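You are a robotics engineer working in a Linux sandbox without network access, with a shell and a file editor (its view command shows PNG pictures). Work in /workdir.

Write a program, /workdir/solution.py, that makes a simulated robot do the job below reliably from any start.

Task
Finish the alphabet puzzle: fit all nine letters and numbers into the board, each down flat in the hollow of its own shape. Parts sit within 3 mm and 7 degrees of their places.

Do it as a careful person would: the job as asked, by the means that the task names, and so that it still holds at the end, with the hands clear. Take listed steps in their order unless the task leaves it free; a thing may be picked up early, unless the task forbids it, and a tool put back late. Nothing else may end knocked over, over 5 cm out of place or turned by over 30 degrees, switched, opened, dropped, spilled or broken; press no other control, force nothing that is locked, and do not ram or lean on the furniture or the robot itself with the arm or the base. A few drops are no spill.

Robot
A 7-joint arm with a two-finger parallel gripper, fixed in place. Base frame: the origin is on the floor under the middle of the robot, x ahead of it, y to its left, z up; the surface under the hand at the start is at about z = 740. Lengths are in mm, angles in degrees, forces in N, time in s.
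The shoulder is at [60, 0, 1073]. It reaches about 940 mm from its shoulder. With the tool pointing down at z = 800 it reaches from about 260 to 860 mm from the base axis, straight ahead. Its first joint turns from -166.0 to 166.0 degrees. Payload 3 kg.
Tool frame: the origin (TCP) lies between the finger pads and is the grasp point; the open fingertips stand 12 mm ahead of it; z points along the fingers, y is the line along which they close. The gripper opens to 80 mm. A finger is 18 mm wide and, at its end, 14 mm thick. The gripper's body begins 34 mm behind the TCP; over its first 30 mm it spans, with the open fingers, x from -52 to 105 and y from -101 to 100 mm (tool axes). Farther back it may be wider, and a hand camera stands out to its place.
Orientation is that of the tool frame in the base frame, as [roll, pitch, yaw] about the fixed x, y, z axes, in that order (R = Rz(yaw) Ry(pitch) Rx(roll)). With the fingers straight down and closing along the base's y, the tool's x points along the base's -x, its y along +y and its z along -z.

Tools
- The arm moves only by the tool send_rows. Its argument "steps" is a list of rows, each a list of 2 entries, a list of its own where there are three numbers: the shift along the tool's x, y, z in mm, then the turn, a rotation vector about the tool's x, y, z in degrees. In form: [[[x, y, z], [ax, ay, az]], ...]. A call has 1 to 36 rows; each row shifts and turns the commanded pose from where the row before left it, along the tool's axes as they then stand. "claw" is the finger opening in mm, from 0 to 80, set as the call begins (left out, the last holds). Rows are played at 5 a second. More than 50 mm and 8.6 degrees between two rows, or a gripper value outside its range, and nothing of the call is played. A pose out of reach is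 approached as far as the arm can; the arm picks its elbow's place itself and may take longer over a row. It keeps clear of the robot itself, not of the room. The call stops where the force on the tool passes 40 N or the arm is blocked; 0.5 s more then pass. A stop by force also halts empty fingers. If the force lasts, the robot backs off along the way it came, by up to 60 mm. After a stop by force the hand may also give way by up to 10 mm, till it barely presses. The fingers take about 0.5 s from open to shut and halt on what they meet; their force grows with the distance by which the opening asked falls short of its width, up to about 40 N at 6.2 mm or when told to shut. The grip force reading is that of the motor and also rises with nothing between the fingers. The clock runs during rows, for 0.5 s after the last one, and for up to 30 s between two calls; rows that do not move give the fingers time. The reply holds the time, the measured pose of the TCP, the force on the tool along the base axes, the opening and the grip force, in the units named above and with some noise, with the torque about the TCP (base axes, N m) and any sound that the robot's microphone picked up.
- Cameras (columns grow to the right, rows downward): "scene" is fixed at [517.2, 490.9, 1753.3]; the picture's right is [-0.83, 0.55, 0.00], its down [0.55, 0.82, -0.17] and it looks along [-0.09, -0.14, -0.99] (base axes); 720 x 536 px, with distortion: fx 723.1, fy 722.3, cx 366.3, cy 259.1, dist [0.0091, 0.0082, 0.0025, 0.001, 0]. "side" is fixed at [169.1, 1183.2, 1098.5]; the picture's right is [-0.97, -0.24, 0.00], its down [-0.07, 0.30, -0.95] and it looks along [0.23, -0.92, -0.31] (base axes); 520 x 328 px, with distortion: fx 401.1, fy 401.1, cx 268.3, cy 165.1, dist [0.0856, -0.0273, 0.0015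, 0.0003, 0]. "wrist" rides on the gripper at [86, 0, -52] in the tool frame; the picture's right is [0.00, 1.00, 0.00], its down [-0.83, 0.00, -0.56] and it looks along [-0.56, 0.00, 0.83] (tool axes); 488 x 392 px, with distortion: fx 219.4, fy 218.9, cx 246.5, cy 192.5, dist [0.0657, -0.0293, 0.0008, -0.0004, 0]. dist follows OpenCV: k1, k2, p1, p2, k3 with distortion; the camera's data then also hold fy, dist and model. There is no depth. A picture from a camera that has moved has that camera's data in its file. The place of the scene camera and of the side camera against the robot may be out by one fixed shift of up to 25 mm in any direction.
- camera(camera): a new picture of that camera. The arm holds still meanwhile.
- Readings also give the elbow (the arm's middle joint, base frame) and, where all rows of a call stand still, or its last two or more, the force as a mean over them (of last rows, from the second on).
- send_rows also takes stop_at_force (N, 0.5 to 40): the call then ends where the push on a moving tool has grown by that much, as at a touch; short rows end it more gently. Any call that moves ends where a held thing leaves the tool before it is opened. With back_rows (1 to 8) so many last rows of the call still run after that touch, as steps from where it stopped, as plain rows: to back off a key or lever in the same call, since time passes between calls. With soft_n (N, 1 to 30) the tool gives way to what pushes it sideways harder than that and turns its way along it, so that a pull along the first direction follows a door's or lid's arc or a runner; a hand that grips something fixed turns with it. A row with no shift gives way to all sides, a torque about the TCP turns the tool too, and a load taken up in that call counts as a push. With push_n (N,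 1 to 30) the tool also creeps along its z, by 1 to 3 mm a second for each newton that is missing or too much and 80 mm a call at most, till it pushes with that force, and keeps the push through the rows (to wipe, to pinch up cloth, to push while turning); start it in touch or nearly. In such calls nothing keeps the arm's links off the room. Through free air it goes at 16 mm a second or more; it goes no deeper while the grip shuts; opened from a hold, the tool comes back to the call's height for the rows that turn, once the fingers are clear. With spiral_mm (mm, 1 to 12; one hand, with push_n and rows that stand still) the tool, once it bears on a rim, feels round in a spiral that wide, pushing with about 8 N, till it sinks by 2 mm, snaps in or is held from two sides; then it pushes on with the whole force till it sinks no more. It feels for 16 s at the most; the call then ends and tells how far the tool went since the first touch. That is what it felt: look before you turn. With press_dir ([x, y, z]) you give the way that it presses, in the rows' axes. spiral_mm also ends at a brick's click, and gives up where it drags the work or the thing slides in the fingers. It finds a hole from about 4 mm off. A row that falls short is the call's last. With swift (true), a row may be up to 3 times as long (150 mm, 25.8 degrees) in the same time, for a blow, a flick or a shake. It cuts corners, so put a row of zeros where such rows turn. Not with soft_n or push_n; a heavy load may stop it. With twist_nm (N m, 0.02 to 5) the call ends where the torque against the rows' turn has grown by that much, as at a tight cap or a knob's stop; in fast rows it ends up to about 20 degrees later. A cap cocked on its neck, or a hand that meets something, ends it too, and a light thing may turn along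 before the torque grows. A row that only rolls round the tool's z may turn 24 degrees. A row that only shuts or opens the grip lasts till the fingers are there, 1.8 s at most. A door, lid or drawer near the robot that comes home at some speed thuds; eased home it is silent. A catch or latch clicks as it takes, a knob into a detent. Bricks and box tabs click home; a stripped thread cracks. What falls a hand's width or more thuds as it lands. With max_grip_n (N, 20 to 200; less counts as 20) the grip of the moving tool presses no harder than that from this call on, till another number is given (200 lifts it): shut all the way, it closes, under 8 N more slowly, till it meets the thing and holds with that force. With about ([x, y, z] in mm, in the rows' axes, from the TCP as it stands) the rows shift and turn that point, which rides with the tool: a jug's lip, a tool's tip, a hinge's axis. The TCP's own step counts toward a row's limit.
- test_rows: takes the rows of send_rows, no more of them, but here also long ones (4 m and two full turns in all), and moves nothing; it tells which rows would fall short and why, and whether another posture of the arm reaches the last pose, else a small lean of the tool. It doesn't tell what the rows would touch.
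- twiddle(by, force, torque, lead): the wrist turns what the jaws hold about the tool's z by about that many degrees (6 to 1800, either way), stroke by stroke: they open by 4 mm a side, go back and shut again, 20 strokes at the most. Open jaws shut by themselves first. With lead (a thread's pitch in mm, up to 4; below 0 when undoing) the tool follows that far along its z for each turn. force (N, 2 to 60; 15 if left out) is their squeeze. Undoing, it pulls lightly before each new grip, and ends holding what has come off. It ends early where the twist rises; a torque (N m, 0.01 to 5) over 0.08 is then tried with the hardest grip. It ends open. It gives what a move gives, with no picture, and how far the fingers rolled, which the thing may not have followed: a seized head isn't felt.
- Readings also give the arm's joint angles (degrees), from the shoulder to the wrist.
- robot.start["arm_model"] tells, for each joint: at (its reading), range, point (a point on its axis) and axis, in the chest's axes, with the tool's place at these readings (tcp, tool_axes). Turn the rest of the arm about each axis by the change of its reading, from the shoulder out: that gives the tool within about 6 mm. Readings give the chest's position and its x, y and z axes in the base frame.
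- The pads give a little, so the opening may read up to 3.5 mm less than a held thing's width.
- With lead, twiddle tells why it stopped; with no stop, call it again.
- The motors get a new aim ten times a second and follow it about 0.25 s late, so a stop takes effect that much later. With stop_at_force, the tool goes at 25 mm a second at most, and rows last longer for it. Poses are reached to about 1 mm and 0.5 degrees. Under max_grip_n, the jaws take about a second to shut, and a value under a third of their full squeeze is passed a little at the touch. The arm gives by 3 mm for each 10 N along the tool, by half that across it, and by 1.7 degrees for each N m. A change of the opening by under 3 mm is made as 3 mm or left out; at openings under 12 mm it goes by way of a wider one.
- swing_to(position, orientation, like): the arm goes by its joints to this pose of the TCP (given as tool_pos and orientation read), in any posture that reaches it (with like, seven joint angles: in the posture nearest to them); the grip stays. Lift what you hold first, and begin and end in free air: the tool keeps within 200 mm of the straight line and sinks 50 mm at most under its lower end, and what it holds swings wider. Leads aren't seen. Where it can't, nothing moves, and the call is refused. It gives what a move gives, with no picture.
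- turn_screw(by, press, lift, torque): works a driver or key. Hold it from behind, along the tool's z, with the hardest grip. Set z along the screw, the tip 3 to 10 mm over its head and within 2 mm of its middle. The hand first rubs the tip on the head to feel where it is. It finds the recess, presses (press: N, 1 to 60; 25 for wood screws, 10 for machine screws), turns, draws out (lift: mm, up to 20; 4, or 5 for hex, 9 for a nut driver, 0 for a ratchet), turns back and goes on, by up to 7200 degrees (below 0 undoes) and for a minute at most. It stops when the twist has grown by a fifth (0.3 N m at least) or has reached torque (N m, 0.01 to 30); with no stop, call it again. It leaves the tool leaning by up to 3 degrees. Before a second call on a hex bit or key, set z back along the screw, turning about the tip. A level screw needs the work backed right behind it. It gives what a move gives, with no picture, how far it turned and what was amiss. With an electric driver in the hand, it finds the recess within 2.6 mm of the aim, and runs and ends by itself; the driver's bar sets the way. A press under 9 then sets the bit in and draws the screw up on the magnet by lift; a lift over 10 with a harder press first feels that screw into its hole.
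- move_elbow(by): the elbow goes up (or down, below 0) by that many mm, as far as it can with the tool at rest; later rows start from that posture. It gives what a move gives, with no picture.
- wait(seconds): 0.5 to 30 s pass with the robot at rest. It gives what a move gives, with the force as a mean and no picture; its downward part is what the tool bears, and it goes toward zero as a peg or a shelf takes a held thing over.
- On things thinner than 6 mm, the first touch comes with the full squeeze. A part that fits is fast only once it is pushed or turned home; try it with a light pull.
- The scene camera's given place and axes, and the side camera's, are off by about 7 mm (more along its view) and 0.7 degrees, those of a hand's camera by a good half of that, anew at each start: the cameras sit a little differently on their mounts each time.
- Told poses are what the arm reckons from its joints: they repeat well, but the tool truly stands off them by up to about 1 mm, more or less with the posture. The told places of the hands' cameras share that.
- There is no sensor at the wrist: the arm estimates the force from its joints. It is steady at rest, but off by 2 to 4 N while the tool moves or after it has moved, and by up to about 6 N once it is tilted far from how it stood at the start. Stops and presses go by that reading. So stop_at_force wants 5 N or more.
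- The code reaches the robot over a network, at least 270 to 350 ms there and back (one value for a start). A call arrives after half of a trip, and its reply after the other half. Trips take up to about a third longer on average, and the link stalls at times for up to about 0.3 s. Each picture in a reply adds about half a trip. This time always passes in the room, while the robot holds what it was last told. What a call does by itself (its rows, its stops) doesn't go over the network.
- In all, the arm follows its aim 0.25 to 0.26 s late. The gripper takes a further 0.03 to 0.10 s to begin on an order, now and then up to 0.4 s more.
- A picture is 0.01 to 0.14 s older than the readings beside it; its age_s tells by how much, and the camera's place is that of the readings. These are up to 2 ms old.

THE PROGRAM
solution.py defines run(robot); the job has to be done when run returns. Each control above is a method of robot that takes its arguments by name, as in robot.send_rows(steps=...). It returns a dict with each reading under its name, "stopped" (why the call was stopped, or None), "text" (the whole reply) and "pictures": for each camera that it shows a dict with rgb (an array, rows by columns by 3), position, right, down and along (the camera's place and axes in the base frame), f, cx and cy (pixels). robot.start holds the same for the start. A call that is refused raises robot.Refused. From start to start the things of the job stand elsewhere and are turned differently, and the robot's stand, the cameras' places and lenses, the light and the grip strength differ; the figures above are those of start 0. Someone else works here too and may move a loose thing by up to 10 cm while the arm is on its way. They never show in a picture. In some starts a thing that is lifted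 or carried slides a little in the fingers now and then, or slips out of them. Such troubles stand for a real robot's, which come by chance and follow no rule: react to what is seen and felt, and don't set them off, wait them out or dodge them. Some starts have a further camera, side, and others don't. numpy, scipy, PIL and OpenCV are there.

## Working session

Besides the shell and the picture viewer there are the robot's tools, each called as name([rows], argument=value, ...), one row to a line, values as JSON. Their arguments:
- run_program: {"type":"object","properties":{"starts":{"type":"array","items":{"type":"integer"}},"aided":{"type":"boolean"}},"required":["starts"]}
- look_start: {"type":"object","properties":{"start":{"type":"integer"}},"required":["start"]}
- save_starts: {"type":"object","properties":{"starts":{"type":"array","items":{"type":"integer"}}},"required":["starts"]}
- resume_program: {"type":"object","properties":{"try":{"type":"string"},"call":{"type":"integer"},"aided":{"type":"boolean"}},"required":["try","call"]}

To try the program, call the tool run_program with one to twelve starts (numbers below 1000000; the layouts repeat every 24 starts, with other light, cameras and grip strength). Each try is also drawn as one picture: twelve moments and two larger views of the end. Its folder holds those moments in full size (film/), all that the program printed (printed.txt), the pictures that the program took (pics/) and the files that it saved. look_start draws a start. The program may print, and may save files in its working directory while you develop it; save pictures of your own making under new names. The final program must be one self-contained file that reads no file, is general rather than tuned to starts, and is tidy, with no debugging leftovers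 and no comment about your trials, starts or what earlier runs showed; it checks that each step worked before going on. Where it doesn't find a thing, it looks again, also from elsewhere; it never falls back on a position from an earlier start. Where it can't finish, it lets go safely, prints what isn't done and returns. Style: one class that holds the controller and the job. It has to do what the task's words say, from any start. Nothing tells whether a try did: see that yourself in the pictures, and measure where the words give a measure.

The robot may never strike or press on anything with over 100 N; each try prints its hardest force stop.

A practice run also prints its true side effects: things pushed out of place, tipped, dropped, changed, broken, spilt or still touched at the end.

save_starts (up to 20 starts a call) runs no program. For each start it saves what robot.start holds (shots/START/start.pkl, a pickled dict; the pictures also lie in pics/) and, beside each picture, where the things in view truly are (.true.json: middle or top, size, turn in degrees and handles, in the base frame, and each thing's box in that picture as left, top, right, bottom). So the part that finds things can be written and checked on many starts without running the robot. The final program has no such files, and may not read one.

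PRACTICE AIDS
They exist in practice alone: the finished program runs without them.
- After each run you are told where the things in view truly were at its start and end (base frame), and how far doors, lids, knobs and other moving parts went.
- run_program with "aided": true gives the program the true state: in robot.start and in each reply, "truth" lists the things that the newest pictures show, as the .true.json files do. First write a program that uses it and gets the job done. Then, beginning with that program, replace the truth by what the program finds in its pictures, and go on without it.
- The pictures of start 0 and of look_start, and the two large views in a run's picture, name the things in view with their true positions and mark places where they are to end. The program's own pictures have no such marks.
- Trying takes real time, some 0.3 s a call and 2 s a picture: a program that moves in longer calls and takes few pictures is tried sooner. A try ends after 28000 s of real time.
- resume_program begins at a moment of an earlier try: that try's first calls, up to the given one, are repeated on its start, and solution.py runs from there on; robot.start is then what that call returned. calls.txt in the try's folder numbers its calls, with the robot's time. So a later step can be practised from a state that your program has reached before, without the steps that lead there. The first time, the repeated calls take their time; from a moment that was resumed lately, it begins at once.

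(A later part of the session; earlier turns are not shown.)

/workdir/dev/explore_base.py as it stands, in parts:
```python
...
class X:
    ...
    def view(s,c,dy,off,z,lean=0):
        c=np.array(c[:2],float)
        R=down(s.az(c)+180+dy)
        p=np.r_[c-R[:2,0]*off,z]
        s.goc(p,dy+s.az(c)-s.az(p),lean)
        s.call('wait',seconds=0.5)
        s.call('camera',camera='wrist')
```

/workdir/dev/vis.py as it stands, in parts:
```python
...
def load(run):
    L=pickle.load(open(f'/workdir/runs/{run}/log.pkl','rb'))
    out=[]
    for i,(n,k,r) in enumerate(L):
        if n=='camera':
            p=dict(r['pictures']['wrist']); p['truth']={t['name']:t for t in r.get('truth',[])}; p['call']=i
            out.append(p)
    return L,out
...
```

View /tmp/a.png

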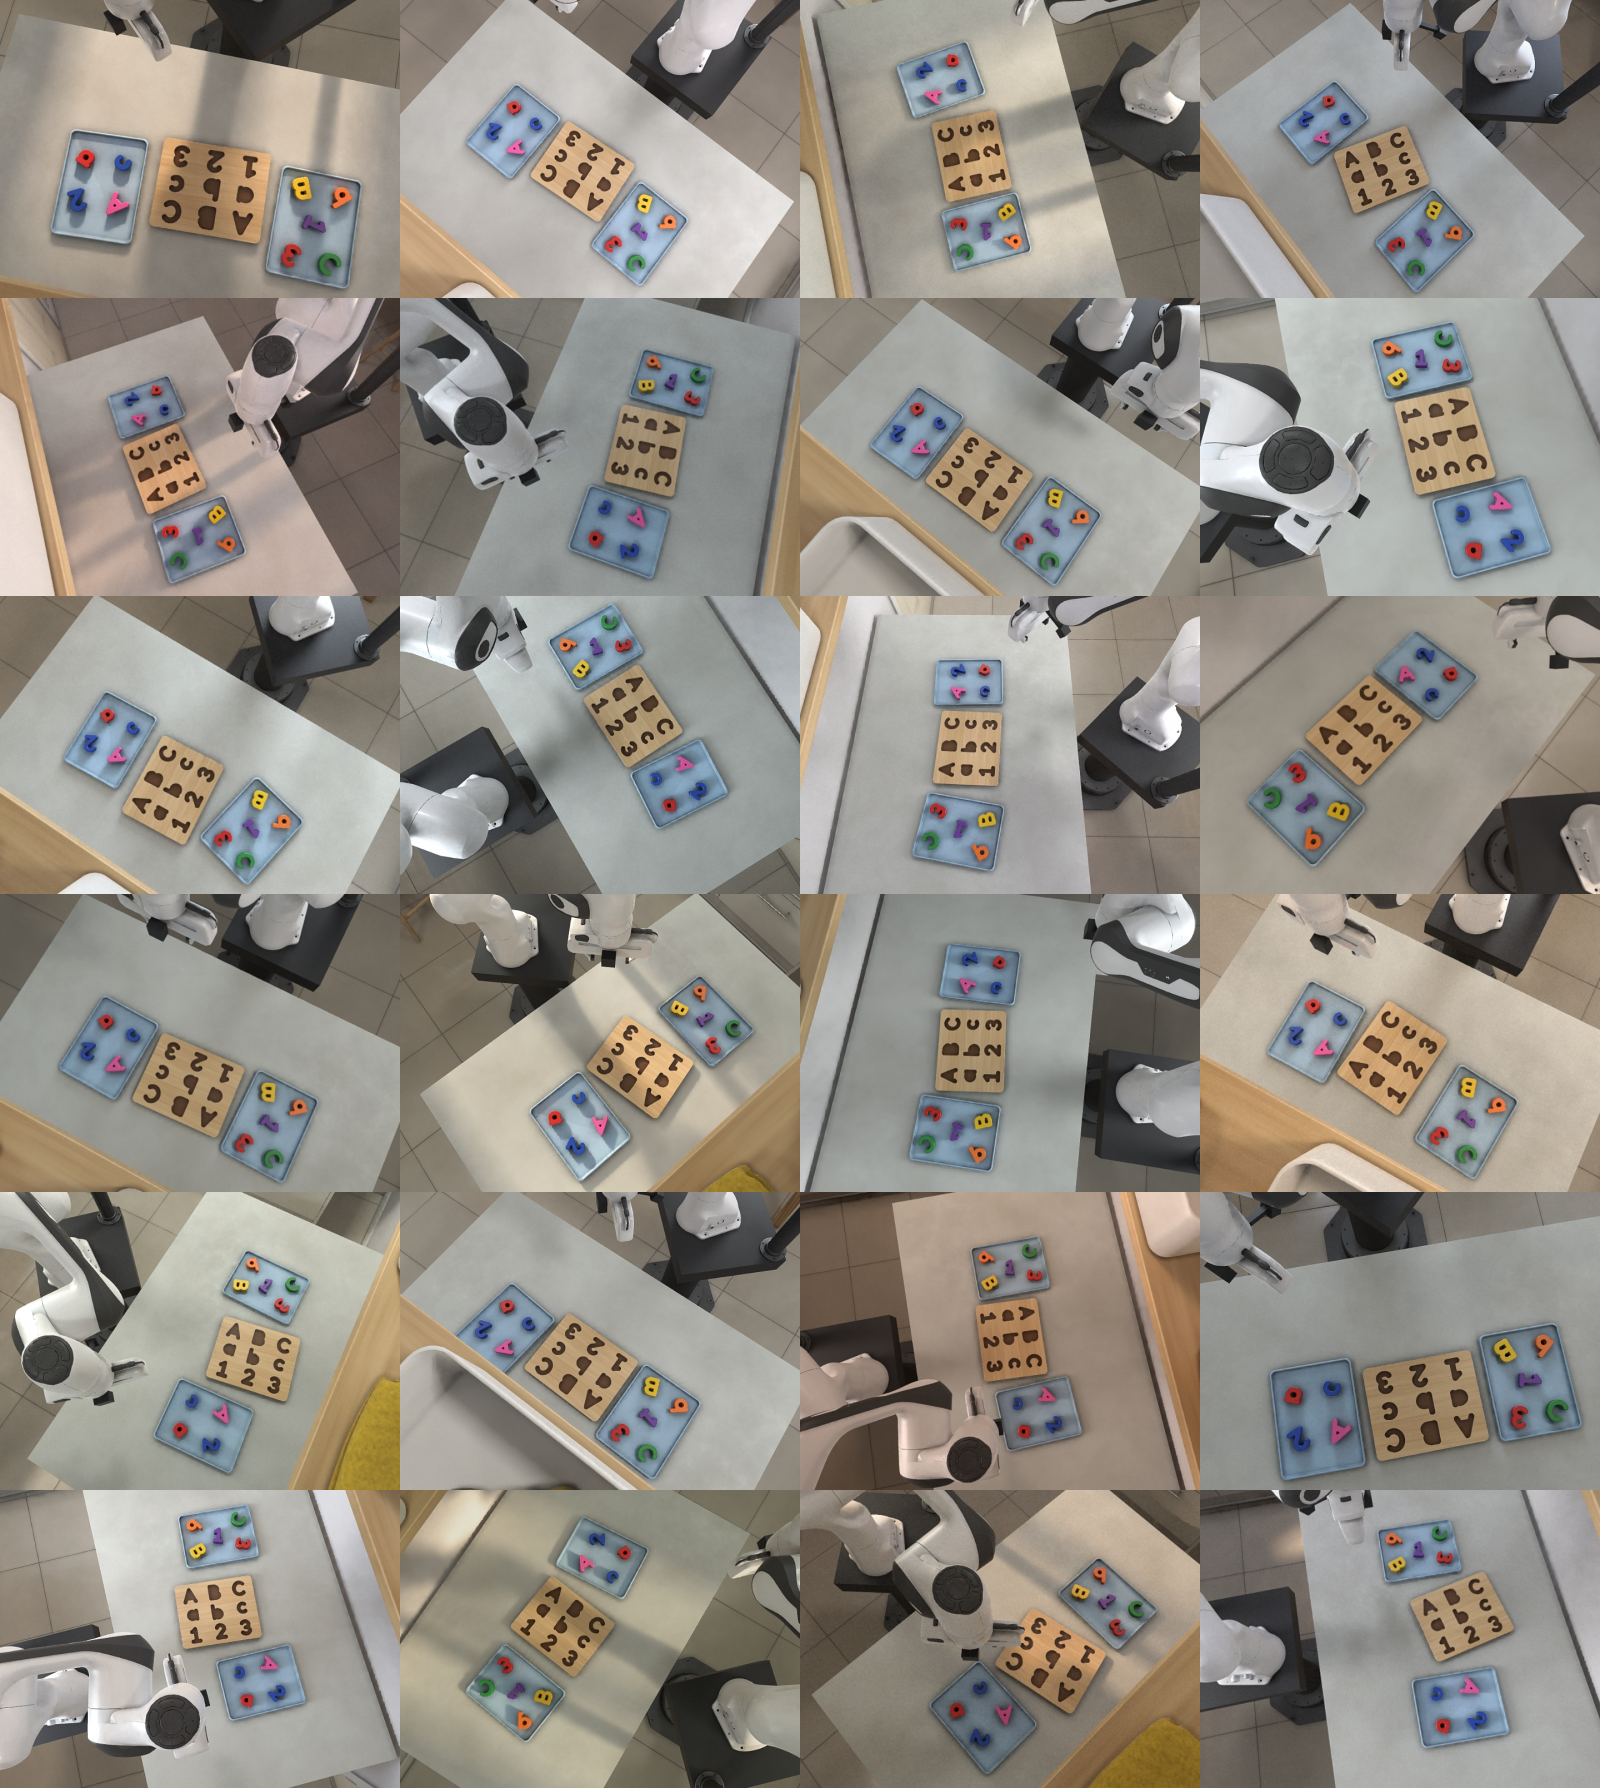

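```bash
mkdir -p /workdir/dev/parts; cd /workdir/dev/parts
cat > 0_head.py <<'EOF'
"""Fits the nine letters and numbers of the alphabet puzzle into their hollows.

Poses are 4 x 4 matrices in the base frame (mm, degrees). A piece's frame lies in the middle of its underside, the
board's frame in the middle of its top. Both are measured by fitting their outlines to the wrist camera's pictures.
"""
from types import SimpleNamespace

import cv2
import numpy as np
from numpy.linalg import inv, norm
from scipy import ndimage
from scipy.spatial.transform import Rotation

# Colour, place on the board and pen strokes of each piece. A stroke runs through points (x, y) and along
# elliptic arcs (x, y, x radius, y radius, first angle, last angle).
GLYPHS = {
    "b": ("orange", (-0.5, 0), [[(0.5, -8, 13, 13, 0, 360)], [(-13.5, -21), (-13.5, 21)]]),
    "a": ("red", (-85.5, 0), [[(-0.5, 0, 13, 13, 0, 360)], [(13.5, -14), (13.5, 14)]]),
    "c": ("blue", (84.5, 0), [[(3, 0, 14, 14.5, 55, 305)]]),
    "B": ("yellow", (0.5, 69), [[(-14.5, -21), (-14.5, 21), (0.5, 10.5, 11, 10.5, 90, -90), (-14.5, 0),
                                 (2.5, -10.5, 12, 10.5, 90, -90), (-14.5, -21)]]),
    "2": ("blue", (0.5, -69), [[(-0.5, 9.5, 12.5, 11.5, 160, -45), (-13.5, -21), (13.5, -21)]]),
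    "A": ("pink", (-86, 69), [[(-18, -21), (0, 21), (18, -21)], [(-12.9, -9), (12.9, -9)]]),
    "1": ("purple", (-85, -69), [[(-12, 12), (0, 21), (0, -21)], [(-12, -21), (12, -21)]]),
    "3": ("red", (86, -69), [[(-1, 10.5, 12, 10.5, 150, -90), (-1, -10.5, 13.5, 10.5, 90, -150)]]),
    "C": ("green", (85, 69), [[(3, 0, 19, 21, 48, 312)]]),
}
# Hue, its tolerance, and the least saturation.
COLOURS = {"pink": (333, 17, 0.30), "red": (0, 11, 0.48), "orange": (19, 9, 0.60), "yellow": (46, 9, 0.56),
           "green": (125, 40, 0.25), "blue": (226, 14, 0.50), "purple": (275, 26, 0.28)}
STROKE, HEIGHT, CHAMFER = 6.0, 18.0, 1.0      # a piece: half the width of its strokes, its height, its edges
BOARD_HALF, BOARD_HEIGHT = np.array([135.0, 110.0]), 14.0
DEPTH, PLAY = 6.0, 0.9                        # a hollow: its depth and the gap round its piece
TABLE = 740.0                                 # rough height; the board's true height is felt
GRID, SPAN = 0.25, 45.0                       # step and half size of a shape's distance field
TIP, PAD, FINGER = 12.0, 9.0, 14.0            # a finger: its end ahead of the TCP, half its width, its thickness
UP = np.array([0.0, 0.0, 1.0])


EOF
cat > 2_vision.py <<'EOF'
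    # ---- Geometry ----

    @staticmethod
    def frame(position=(0, 0, 0), turn=(0, 0, 0)):
        T = np.eye(4)
        T[:3, :3] = Rotation.from_rotvec(turn, degrees=True).as_matrix()
        T[:3, 3] = position
        return T

    @staticmethod
    def twist(T):
        return np.r_[T[:3, 3], Rotation.from_matrix(T[:3, :3]).as_rotvec(degrees=True)]

    @staticmethod
    def apply(T, points):
        return np.asarray(points) @ T[:3, :3].T + T[:3, 3]

    @staticmethod
    def box(xs, ys, zs):
        return np.stack(np.meshgrid(xs, ys, zs), -1).reshape(-1, 3).astype(float)

    @staticmethod
    def tilt(T):
        return np.degrees(np.arccos(min(T[2, 2], 1)))

    def raised(self, T, height):
        return self.frame(height * UP) @ T

    def levelled(self, T):
        return self.frame(T[:3, 3], UP * np.degrees(np.arctan2(T[1, 0] - T[0, 1], T[0, 0] + T[1, 1])))

    def gap(self, shape, A, B):
        """The farthest that any point of a piece is from itself in two poses."""
        return norm(self.apply(A, shape.body) - self.apply(B, shape.body), axis=1).max()

    # ---- Shapes ----

    def make_shape(self, name):
        colour, cell, strokes = GLYPHS[name]
        axis = np.arange(-SPAN, SPAN + GRID / 2, GRID)
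        x, y = np.meshgrid(axis, axis)
        field = np.full(x.shape, np.inf)
        for stroke in strokes:
            points = []
            for part in stroke:
                if len(part) == 2:
                    points.append(part)
                else:
                    t = np.radians(np.linspace(part[4], part[5], 40))
                    points += zip(part[0] + part[2] * np.cos(t), part[1] + part[3] * np.sin(t))
            for (ax, ay), (bx, by) in zip(points, points[1:]):
                dx, dy = bx - ax, by - ay
                t = np.clip(((x - ax) * dx + (y - ay) * dy) / (dx * dx + dy * dy + 1e-9), 0, 1)
                field = np.minimum(field, np.hypot(x - ax - t * dx, y - ay - t * dy) - STROKE)
        depth = ndimage.distance_transform_edt(ndimage.binary_fill_holes(field < 0)) * GRID
        shape = SimpleNamespace(name=name, colour=colour, cell=self.frame([*cell, 0]),
                                face=(field < 0).astype(np.float32), field=np.where(depth > 2, -depth, field),
                                centre=np.array([x[field < 0].mean(), y[field < 0].mean(), 0]))
        shape.rim, shape.normals = self.outline(shape, 0)
        shape.hollow, shape.hollow_normals = self.outline(shape, PLAY)
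        shape.body = np.r_[shape.rim[::4], shape.rim[::4] + HEIGHT * UP]
        return shape

    @staticmethod
    def distance(shape, points):
        """Signed distance from a shape's outer outline, seen from above."""
        index = [(points[..., 1] + SPAN) / GRID, (points[..., 0] + SPAN) / GRID]
        beyond = np.maximum(np.abs(points[..., :2]).max(-1) - SPAN, 0)
        return ndimage.map_coordinates(shape.field, index, order=1, mode="nearest") + beyond

    def outline(self, shape, offset):
        inside = (shape.field < offset).astype(np.uint8)
        contours, _ = cv2.findContours(inside, cv2.RETR_EXTERNAL, cv2.CHAIN_APPROX_NONE)
        points = np.pad(max(contours, key=len)[::3, 0] * GRID - SPAN, ((0, 0), (0, 1)))
        for _ in range(2):
            slope = np.stack([self.distance(shape, points + e) - self.distance(shape, points - e)
                              for e in 0.3 * np.eye(3)], 1) / 0.6
            size = norm(slope, axis=1)
            normals = slope / size[:, None]
            points = points - normals * (self.distance(shape, points) - offset)[:, None]
        return points[size > 0.95], normals[size > 0.95]

    def clearances(self, shape, points, eye, levels):
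        """Distances from a shape's outline at which the lines of sight to the points pass the given heights."""
        share = (np.asarray(levels) - points[:, 2:]) / (eye[2] - points[:, 2:] + 1e-9)
        return self.distance(shape, points[:, None] + (eye - points)[:, None] * share[..., None])

    def silhouette(self, shape, eye):
        """Points and normals of a piece's visible outline; the eye is given in the piece's frame."""
        sight = eye - shape.rim - HEIGHT / 2 * UP
        slope = np.arctan(-(sight * shape.normals).sum(1) / (sight[:, 2] + 1e-9))
        inset = CHAMFER * (np.abs(slope) > np.pi / 4)
        height = np.where(slope > 0, HEIGHT - CHAMFER + inset, CHAMFER - inset)
        points = shape.rim - shape.normals * inset[:, None] + np.outer(height, UP)
        normals = shape.normals * np.cos(slope)[:, None] + np.outer(np.sin(slope), UP)
        flanks = np.flatnonzero((slope * np.roll(slope, 1) < 0) & (norm(sight[:, :2], axis=1) > 0.4 * sight[:, 2]))
        for level in np.arange(3, HEIGHT - 2, 1.5):
            points = np.r_[points, shape.rim[flanks] + level * UP]
            normals = np.r_[normals, shape.normals[flanks]]
        levels = np.linspace(CHAMFER, HEIGHT - CHAMFER, 16)
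        free = self.clearances(shape, points + 1.5 * normals, eye, levels).min(1) > 0.7
        return points[free], normals[free]

    # ---- Pictures ----

    def make_view(self, picture):
        told = np.eye(4)
        told[:3, :3] = Rotation.from_matrix(np.c_[picture["right"], picture["down"], picture["along"]]).as_matrix()
        told[:3, 3] = picture["position"]
        rgb = picture["rgb"].astype(np.float32)
        return SimpleNamespace(told=told, pose=told, rgb=rgb, masks={}, wood=rgb[..., 0] - 0.6 * rgb[..., 2],
                               hsv=cv2.cvtColor(cv2.GaussianBlur(rgb, (0, 0), 0.6) / 255, cv2.COLOR_RGB2HSV),
                               focal=np.array([picture["f"], picture.get("fy", picture["f"])]),
                               middle=np.array([picture["cx"], picture["cy"]]), dist=picture.get("dist", np.zeros(5)),
                               fingers=np.zeros(rgb.shape[:2], np.uint8), clutter=np.zeros(rgb.shape[:2], np.uint8))

    @staticmethod
    def pixels(view, points):
        """Projects points that are given in the camera's frame."""
        x, y = np.clip(np.moveaxis(points[..., :2] / np.maximum(points[..., 2:], 1), -1, 0), -1.6, 1.6)
        k1, k2, p1, p2, k3 = view.dist
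        r2 = np.minimum(x * x + y * y, 2.3)
        gain = 1 + r2 * (k1 + r2 * (k2 + r2 * k3))
        return np.stack([x * gain + 2 * p1 * x * y + p2 * (r2 + 2 * x * x),
                         y * gain + p1 * (r2 + 2 * y * y) + 2 * p2 * x * y], -1) * view.focal + view.middle

    @staticmethod
    def ground(view, pixel, height):
        """Where the line of sight through a pixel meets a level plane; None if it does so far away or never."""
        lens = np.array([[view.focal[0], 0, view.middle[0]], [0, view.focal[1], view.middle[1]], [0, 0, 1]])
        xy = cv2.undistortPoints(np.array([[pixel]], float), lens, np.array(view.dist, float))[0, 0]
        ray = view.pose[:3, :3] @ np.r_[xy, 1]
        if ray[2] > -0.35 * norm(ray):
            return None
        return view.pose[:3, 3] + ray * (height - view.pose[2, 3]) / ray[2]

    @staticmethod
    def sample(image, uv, how=cv2.INTER_LINEAR):
        uv = uv.astype(np.float32)
        return cv2.remap(image, uv[..., 0], uv[..., 1], how)

    def rectify(self, view, image, centre, half, step):
        """An image as it lies on the level plane through centre; columns run along x and rows along y."""
        x, y = np.meshgrid(*[np.arange(-half, half + 1) * step] * 2)
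        points = np.stack([x, y, 0 * x], -1) + centre
        return self.sample(image, self.pixels(view, self.apply(inv(view.pose), points)))

    def cover(self, view, mask, T, points):
        uv = self.pixels(view, self.apply(inv(view.pose) @ T, points))
        hull = cv2.convexHull(np.round(uv).astype(np.int32))
        cv2.fillConvexPoly(mask, hull, 1)
        cv2.polylines(mask, [hull], True, 1, 5)

    @staticmethod
    def colour_mask(view, colour):
        if colour not in view.masks:
            hue, width, least = COLOURS[colour]
            off = np.abs((view.hsv[..., 0] - hue + 180) % 360 - 180)
            view.masks[colour] = (np.clip((1.25 - off / width) * 2, 0, 1)
                                  * np.clip((view.hsv[..., 1] - least) / 0.16 + 0.5, 0, 1)
                                  * np.clip(view.hsv[..., 2] / 0.04 - 1, 0, 1))
        return view.masks[colour]

    # ---- Rough finding, by templates ----

    def spot_board(self, view):
        half, step = 175, 4.0
        centre = self.ground(view, view.middle, self.top)
        if centre is None:
            return None
        coloured = np.max([self.colour_mask(view, colour) for colour in COLOURS], 0)
        red, blue = (self.rectify(view, view.rgb[..., k] * (1 - coloured), centre, half, step) for k in (0, 2))
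        wood = np.clip((red - blue) / (cv2.morphologyEx(red, cv2.MORPH_CLOSE, np.ones((13, 13))) + 10), 0.1, 0.5)
        x, y = np.meshgrid(np.arange(-36, 37) * step, np.arange(-30, 31) * step)
        points = np.stack([x, y, 0 * x], -1)
        outside = (np.abs(points[..., :2]) > BOARD_HALF).any(-1)
        hollows = np.min([self.distance(s, points - s.cell[:3, 3]) for s in self.shapes.values()], 0) < PLAY
        top = ~outside & ~hollows
        template = (top / top.sum() - 0.7 * hollows / hollows.sum() - 0.3 * outside / outside.sum()).astype(np.float32)
        best, pose = 0.05, None
        for yaw in range(0, 360, 4):
            turn = cv2.getRotationMatrix2D((half, half), yaw, 1)
            scores = cv2.matchTemplate(cv2.warpAffine(wood, turn, wood.shape, borderValue=0.1), template, cv2.TM_CCORR)
            _, score, _, (column, row) = cv2.minMaxLoc(scores)
            if score > best:
                shift = np.array([column + 36 - half, row + 30 - half, 0]) * step
                best, pose = score, self.frame(centre, yaw * UP) @ self.frame(shift)
        return pose

    def match_shape(self, view, shape, pixel, floor):
        """Scores and poses with which a piece lying flat at the height floor matches the colour round a pixel."""
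        half, size, step = 34, 28, 1.5
        centre = self.ground(view, pixel, floor + HEIGHT / 2)
        if centre is None or not 250 < norm(centre[:2] - self.shoulder[:2]) < 1050:
            return []
        drift = (view.pose[:2, 3] - centre[:2]) / (view.pose[2, 3] - centre[2]) * HEIGHT / 2 / step
        patch = self.rectify(view, self.colour_mask(view, shape.colour), centre, half, step)
        if patch.sum() * step ** 2 < 250:
            return []
        matches = []
        for yaw in range(0, 360, 5):
            layers = []
            for share in np.linspace(-1, 1, 7):
                turn = cv2.getRotationMatrix2D((SPAN / GRID,) * 2, -yaw, GRID / step)
                turn[:, 2] += size - SPAN / GRID + share * drift
                layers.append(cv2.warpAffine(shape.face, turn, (2 * size + 1,) * 2))
            template = cv2.GaussianBlur(np.max(layers, 0), (0, 0), 0.6)
            _, score, _, corner = cv2.minMaxLoc(cv2.matchTemplate(patch, template, cv2.TM_CCOEFF_NORMED))
            place = centre[:2] + (np.array(corner) + size - half) * step
            matches.append((score, self.frame([*place, floor], yaw * UP)))
        scores = np.array([score for score, _ in matches])
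        peaks = (scores >= np.roll(scores, 1)) & (scores > np.roll(scores, -1)) & (scores > scores.max() - 0.1)
        return [matches[k] for k in np.flatnonzero(peaks)]

    def spot_piece(self, view, shape, floor):
        """Likely poses of a piece in a view, the best first. Patches that its seated twin in colour makes are left out."""
        mask = self.colour_mask(view, shape.colour) > 0.5
        twins = [s for s in self.shapes.values() if s.colour == shape.colour and s is not shape]
        _, _, stats, middles = cv2.connectedComponentsWithStats(mask.astype(np.uint8))
        found = []
        for k in np.argsort(-stats[1:, cv2.CC_STAT_AREA])[:6] + 1:
            matches = self.match_shape(view, shape, middles[k], floor)
            rivals = [score for twin in twins for score, _ in self.match_shape(view, twin, middles[k], floor)]
            found += [m for m in matches if m[0] > max(0.6, max(rivals, default=0) - 0.01)]
        return [pose for _, pose in sorted(found, key=lambda match: -match[0])]

    # ---- Exact measuring, by edges ----

    def search_lines(self, view, T, points, normals, span, hidden):
        """Short lines across the expected edges that are in sight, along which the true edges are sought."""
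        C = inv(view.pose) @ T
        seen, across = self.apply(C, points), normals @ C[:3, :3].T
        uv = self.pixels(view, seen)
        along = np.cross(across, seen)
        tangent = self.pixels(view, seen + 0.1 * along / norm(along, axis=1)[:, None]) - uv
        n = np.c_[tangent[:, 1], -tangent[:, 0]] / (norm(tangent, axis=1)[:, None] + 1e-12)
        n *= np.sign(((self.pixels(view, seen + 0.1 * across) - uv) * n).sum(1))[:, None]
        keep = (seen[:, 2] > 20) & (uv > 5).all(1) & (uv < np.array(hidden.shape[::-1]) - 6).all(1)
        keep[keep] = hidden[tuple(np.round(uv[keep, ::-1]).astype(int).T)] == 0
        if keep.sum() < 5:
            return None
        return SimpleNamespace(view=view, points=points[keep], uv=uv[keep], n=n[keep], sought=keep.sum(),
                               steps=np.arange(-span, span + 0.1, 0.5))

    def profile(self, lines, image, shift, how=cv2.INTER_CUBIC):
        return self.sample(image, lines.uv[:, None] + lines.n[:, None] * (lines.steps + shift)[:, None], how)

    @staticmethod
    def summits(lines, score, valid):
        """Moves each line's pixel to the peak of its score, and drops the lines that have none."""
        best = np.clip(score.argmax(1), 1, len(lines.steps) - 2)
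        a, b, c = (score[np.arange(len(score)), best + k] for k in (-1, 0, 1))
        offset = lines.steps[best] + 0.25 * (a - c) / np.minimum(a - 2 * b + c, -1e-9)
        keep = valid & (b >= a) & (b >= c) & (b > 4)
        lines.points, lines.uv, lines.n = lines.points[keep], (lines.uv + lines.n * offset[:, None])[keep], lines.n[keep]
        return lines

    def piece_edges(self, shape, view, T, span):
        points, normals = self.silhouette(shape, self.apply(inv(T), view.pose[:3, 3]))
        if self.board is not None:
            on_board = self.apply(inv(self.board) @ T, points)
            sunk = (np.abs(on_board[:, :2]) < BOARD_HALF).all(1) & (on_board[:, 2] < -1.5)
            points, normals = points[~sunk], normals[~sunk]
        lines = self.search_lines(view, T, points, normals, span, view.fingers)
        if lines is None:
            return None
        inner, deeper, outer = (self.profile(lines, self.colour_mask(view, shape.colour), shift, cv2.INTER_LINEAR)
                                for shift in (-1.5, -2.5, 2))
        step = np.maximum(np.maximum(inner, deeper) - outer, 0)
        contrast = norm(self.profile(lines, view.rgb, 0.5) - self.profile(lines, view.rgb, -0.5), axis=2)
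        coarse = (step * np.sqrt(contrast)).argmax(1)
        near = np.abs(lines.steps - lines.steps[coarse, None]) <= 1
        return self.summits(lines, contrast * near, step[np.arange(len(step)), coarse] > 0.3)

    def board_edges(self, view, T, span):
        """Edges at which the board's top hides what lies behind it, and the far edges of the hollows' floors."""
        eye = self.apply(inv(T), view.pose[:3, 3])
        points, normals = [], []
        for shape in self.shapes.values():
            if shape.name in self.seated:
                continue
            here = eye - shape.cell[:3, 3]
            facing = ((here - shape.hollow) * shape.hollow_normals).sum(1) / here[2]
            edge = shape.hollow - np.outer(facing < 0, DEPTH * UP)
            floor = self.clearances(shape, edge - 2 * shape.hollow_normals, here, [0, -DEPTH / 2, -DEPTH]).max(1) < 0.1
            keep = floor & ((facing > 0.03) | (facing < -0.35))
            points.append(edge[keep] + shape.cell[:3, 3])
            normals.append(shape.hollow_normals[keep])
        for outward in np.r_[np.eye(3)[:2], -np.eye(3)[:2]]:
            reach, length = np.abs(outward[:2]) @ BOARD_HALF, np.abs(outward[1::-1]) @ BOARD_HALF - 15
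            if eye @ outward < reach - 5:
                points.append(reach * outward + np.outer(np.arange(-length, length, 2), np.cross(UP, outward)))
                normals.append(np.tile(-outward, (len(points[-1]), 1)))
        points, normals = np.concatenate(points), np.concatenate(normals)
        steep = norm((points - eye)[:, :2], axis=1) < 1.7 * eye[2]
        lines = self.search_lines(view, T, points[steep], normals[steep], span, view.clutter)
        if lines is None:
            return None
        return self.summits(lines, self.profile(lines, view.wood, 0.5) - self.profile(lines, view.wood, -0.5), True)

    def misfit(self, edges, C):
        """Pixels by which the edges of a thing at the pose C in the camera's frame miss those that were found."""
        return ((self.pixels(edges.view, self.apply(C, edges.points)) - edges.uv) * edges.n).sum(1)

    @staticmethod
    def solve(residuals, x, spread, scale):
        """Robust least squares, with a prior of the given spread about zero."""
        for _ in range(4):
            r = residuals(x)
            J = np.stack([(residuals(x + 0.01 * e) - r) / 0.01 for e in np.eye(len(x))], 1)
            w = 1 / (1 + (r / scale) ** 2) / (2 * scale) ** 2
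            x = x - np.linalg.solve(J.T @ (J * w[:, None]) + np.diag(spread ** -2.0), J.T @ (w * r) + x / spread ** 2)
        return x

    def fit(self, finder, views, start, spread, spans):
        """The pose near start that fits the edges best; support is the share of the expected edges that it explains."""
        def moved(x):
            return start @ self.frame(x[:3], x[3:])

        def residuals(x):
            return np.concatenate([self.misfit(edges, inv(edges.view.pose) @ moved(x)) for edges in found])

        x = np.zeros(6)
        for span in spans:
            found = [edges for edges in (finder(view, moved(x), span) for view in views) if edges]
            if sum(len(edges.points) for edges in found) < 20:
                return SimpleNamespace(pose=start, support=0.0)
            x = self.solve(residuals, x, np.array(spread, float), span / 5)
        return SimpleNamespace(pose=moved(x), support=(np.abs(residuals(x)) < 0.8).sum() / sum(e.sought for e in found))

    def fit_piece(self, shape, views, start, spread, spans):
        return self.fit(lambda *where: self.piece_edges(shape, *where), views, start, spread, spans)

EOF
cat > ../vt.py <<'EOF'
import pickle, json, glob, time, sys
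src=open('/workdir/dev/parts/0_head.py').read()+'''class Puzzle:
    def __init__(self):
        self.shapes={n:self.make_shape(n) for n in GLYPHS}; self.top=754.; self.board=None; self.seated=set(); self.shoulder=np.array([60,0,1073.])
'''+open('/workdir/dev/parts/2_vision.py').read()
exec(src)
np.set_printoptions(precision=2,suppress=True,linewidth=200)
TRUE=dict(zip('ABCabc123',['pink capital letter','yellow capital letter','green capital letter','red small letter','orange small letter','blue small letter','purple number','blue number','red number']))
def truth(i):
    t={}
    for f in glob.glob(f'/workdir/shots/{i}/pics/*.true.json'):
        for x in json.load(open(f))['things']: t[x['name']]=x
    return t
wrap=lambda a:(a+180)%360-180
yawof=lambda T:np.degrees(np.arctan2(T[1,0],T[0,0]))
EOF
cat > ../t_scene.py <<'EOF'
from vt import *
K=Puzzle()
for i in range(24):
    s=pickle.load(open(f'/workdir/shots/{i}/start.pkl','rb')); t=truth(i); v=K.make_view(s['pictures']['scene'])
    t0=time.time(); B=K.spot_board(v); t1=time.time(); tb=t['puzzle board']
    off=B[:2,3]-tb['centre'][:2]
    out=f"{i:2d} board {off} {wrap(yawof(B)-tb['yaw']):4.0f} |"
    for n,sh in K.shapes.items():
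        c=K.spot_piece(v,sh,744.); tp=t[TRUE[n]]
        out+=f" {n}:"+(f"{norm(c[0][:2,3]-off-tp['centre'][:2]):.0f}/{wrap(yawof(c[0])-tp['yaw']):.0f}({len(c)})" if c else 'NONE')
    print(out,'%.1f %.1f'%(t1-t0,time.time()-t1))
EOF
cd ..; python t_scene.py
```

```text
 0 board [15.71  4.9 ]   -1 | b:5/0(1) a:3/-4(9) c:3/1(1) B:4/0(2) 2:3/1(1) A:1/1(1) 1:5/0(1) 3:5/0(1) C:6/0(1) 0.2 1.0
 1 board [  1.37 -13.87]    1 | b:4/-5(1) a:8/0(7) c:5/0(1) B:2/0(2) 2:7/0(1) A:5/-0(1) 1:3/0(1) 3:4/0(1) C:5/0(1) 0.2 0.9
 2 board [-3.41  1.43]   -2 | b:6/-1(1) a:6/-1(5) c:4/-1(1) B:4/-1(2) 2:7/-1(1) A:4/-1(1) 1:5/-1(1) 3:6/-1(1) C:6/-1(1) 0.2 1.1
 3 board [2.5  3.09]   -1 | b:4/0(1) a:6/5(5) c:5/-0(1) B:4/0(2) 2:5/0(1) A:4/-0(1) 1:2/0(1) 3:2/0(1) C:4/0(1) 0.2 0.9
 4 board [-10.51   3.22]    0 | b:5/-2(12) a:9/1(8) c:7/1(3) B:3/-2(2) 2:7/1(2) A:6/1(1) 1:4/-2(1) 3:4/-2(1) C:5/3(1) 0.2 1.1
 5 board [-8.61 -7.1 ]   -0 | b:7/-6(2) a:3/0(7) c:1/5(1) B:5/-1(2) 2:4/0(1) A:2/-0(1) 1:8/-1(1) 3:7/-6(1) C:7/4(1) 0.2 0.9
 6 board [-8.15 -0.5 ]    0 | b:9/0(1) a:9/2(7) c:6/2(1) B:7/0(2) 2:7/2(1) A:5/2(1) 1:6/0(1) 3:5/0(1) C:8/0(1) 0.2 0.9
 7 board [14.68  2.  ]   -2 | b:5/0(2) a:5/0(7) c:3/-0(1) B:5/5(2) 2:6/0(1) A:3/-0(1) 1:3/0(1) 3:5/-5(1) C:5/5(1) 0.2 0.9
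 8 board [14.08  5.95]    2 | b:2/-3(1) a:5/1(8) c:4/1(1) B:1/2(2) 2:5/1(1) A:4/1(1) 1:3/2(1) 3:2/2(1) C:3/2(1) 0.2 0.9
 9 board [-12.13   0.19]    0 | b:9/0(1) a:6/-0(5) c:3/0(1) B:5/0(2) 2:6/0(1) A:5/0(1) 1:7/0(1) 3:6/-5(1) C:8/0(1) 0.2 1.0
10 board [13.3   0.58]   -0 | b:5/0(1) a:4/-1(10) c:4/-1(2) B:5/-0(2) 2:3/-1(1) A:3/-1(1) 1:4/0(1) 3:4/-0(1) C:6/-5(1) 0.2 1.0
11 board [17.3  -1.06]   -2 | b:6/0(7) a:5/1(8) c:3/1(1) B:6/0(2) 2:5/1(1) A:4/1(1) 1:5/0(1) 3:6/0(1) C:8/0(1) 0.2 1.2
12 board [  9.49 -10.78]    2 | b:6/-5(1) a:5/1(10) c:2/1(1) B:3/0(2) 2:4/1(1) A:3/1(1) 1:4/0(1) 3:5/0(1) C:7/0(1) 0.2 1.0
13 board [-3.9   8.47]    1 | b:4/-5(1) a:8/0(9) c:5/5(1) B:2/0(2) 2:9/0(1) A:7/-0(1) 1:2/0(1) 3:3/0(1) C:5/5(1) 0.3 1.1
14 board [5.69 6.96]   -1 | b:6/0(1) a:9/-1(4) c:6/-1(1) B:4/0(2) 2:8/-1(1) A:6/-1(1) 1:5/0(1) 3:4/0(1) C:7/0(1) 0.3 1.0
15 board [ -7.98 -12.72]   -2 | b:7/0(3) a:7/0(6) c:4/5(1) B:4/-0(2) 2:6/0(1) A:5/-0(1) 1:6/0(1) 3:6/0(1) C:8/0(1) 0.2 1.2
16 board [-3.91 -1.71]    0 | b:6/0(4) a:8/0(7) c:6/0(1) B:6/0(2) 2:8/0(1) A:4/-0(1) 1:6/0(1) 3:6/0(1) C:8/5(1) 0.3 1.0
17 board [ 10.15 -15.58]    1 | b:5/0(1) a:6/0(4) c:4/5(1) B:4/0(2) 2:6/0(1) A:4/0(1) 1:4/0(1) 3:4/0(1) C:6/0(1) 0.3 1.0
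18 board [ 9.52 15.25]    1 | b:4/0(20) a:8/3(6) c:6/-2(1) B:2/0(2) 2:8/3(1) A:4/3(1) 1:4/0(1) 3:5/0(1) C:6/0(1) 0.3 1.3
19 board [4.5 1.8]   -0 | b:9/0(1) a:4/0(7) c:3/-0(1) B:7/0(2) 2:4/0(1) A:1/-0(1) 1:6/0(1) 3:5/0(1) C:7/0(1) 0.3 1.0
20 board [-4.96 13.47]    2 | b:9/-1(1) a:6/1(6) c:4/-4(1) B:6/-1(3) 2:8/1(1) A:6/1(1) 1:8/-1(1) 3:8/-1(1) C:9/-1(1) 0.2 0.9
21 board [ 3.95 10.83]    1 | b:3/-3(6) a:3/1(9) c:1/-4(1) B:3/2(2) 2:3/1(1) A:3/1(1) 1:4/2(1) 3:3/2(1) C:5/2(1) 0.2 1.2
22 board [-12.87  -9.08]    1 | b:8/-5(1) a:5/0(7) c:2/5(1) B:7/0(2) 2:6/0(1) A:2/-0(1) 1:5/0(1) 3:4/0(1) C:6/5(1) 0.2 1.2
23 board [ 4.17 -5.47]    0 | b:1/-8(3) a:0/-3(4) c:0/2(1) B:1/2(2) 2:2/2(1) A:1/-3(1) 1:1/-3(1) 3:2/-3(1) C:1/2(1) 0.2 1.0
```

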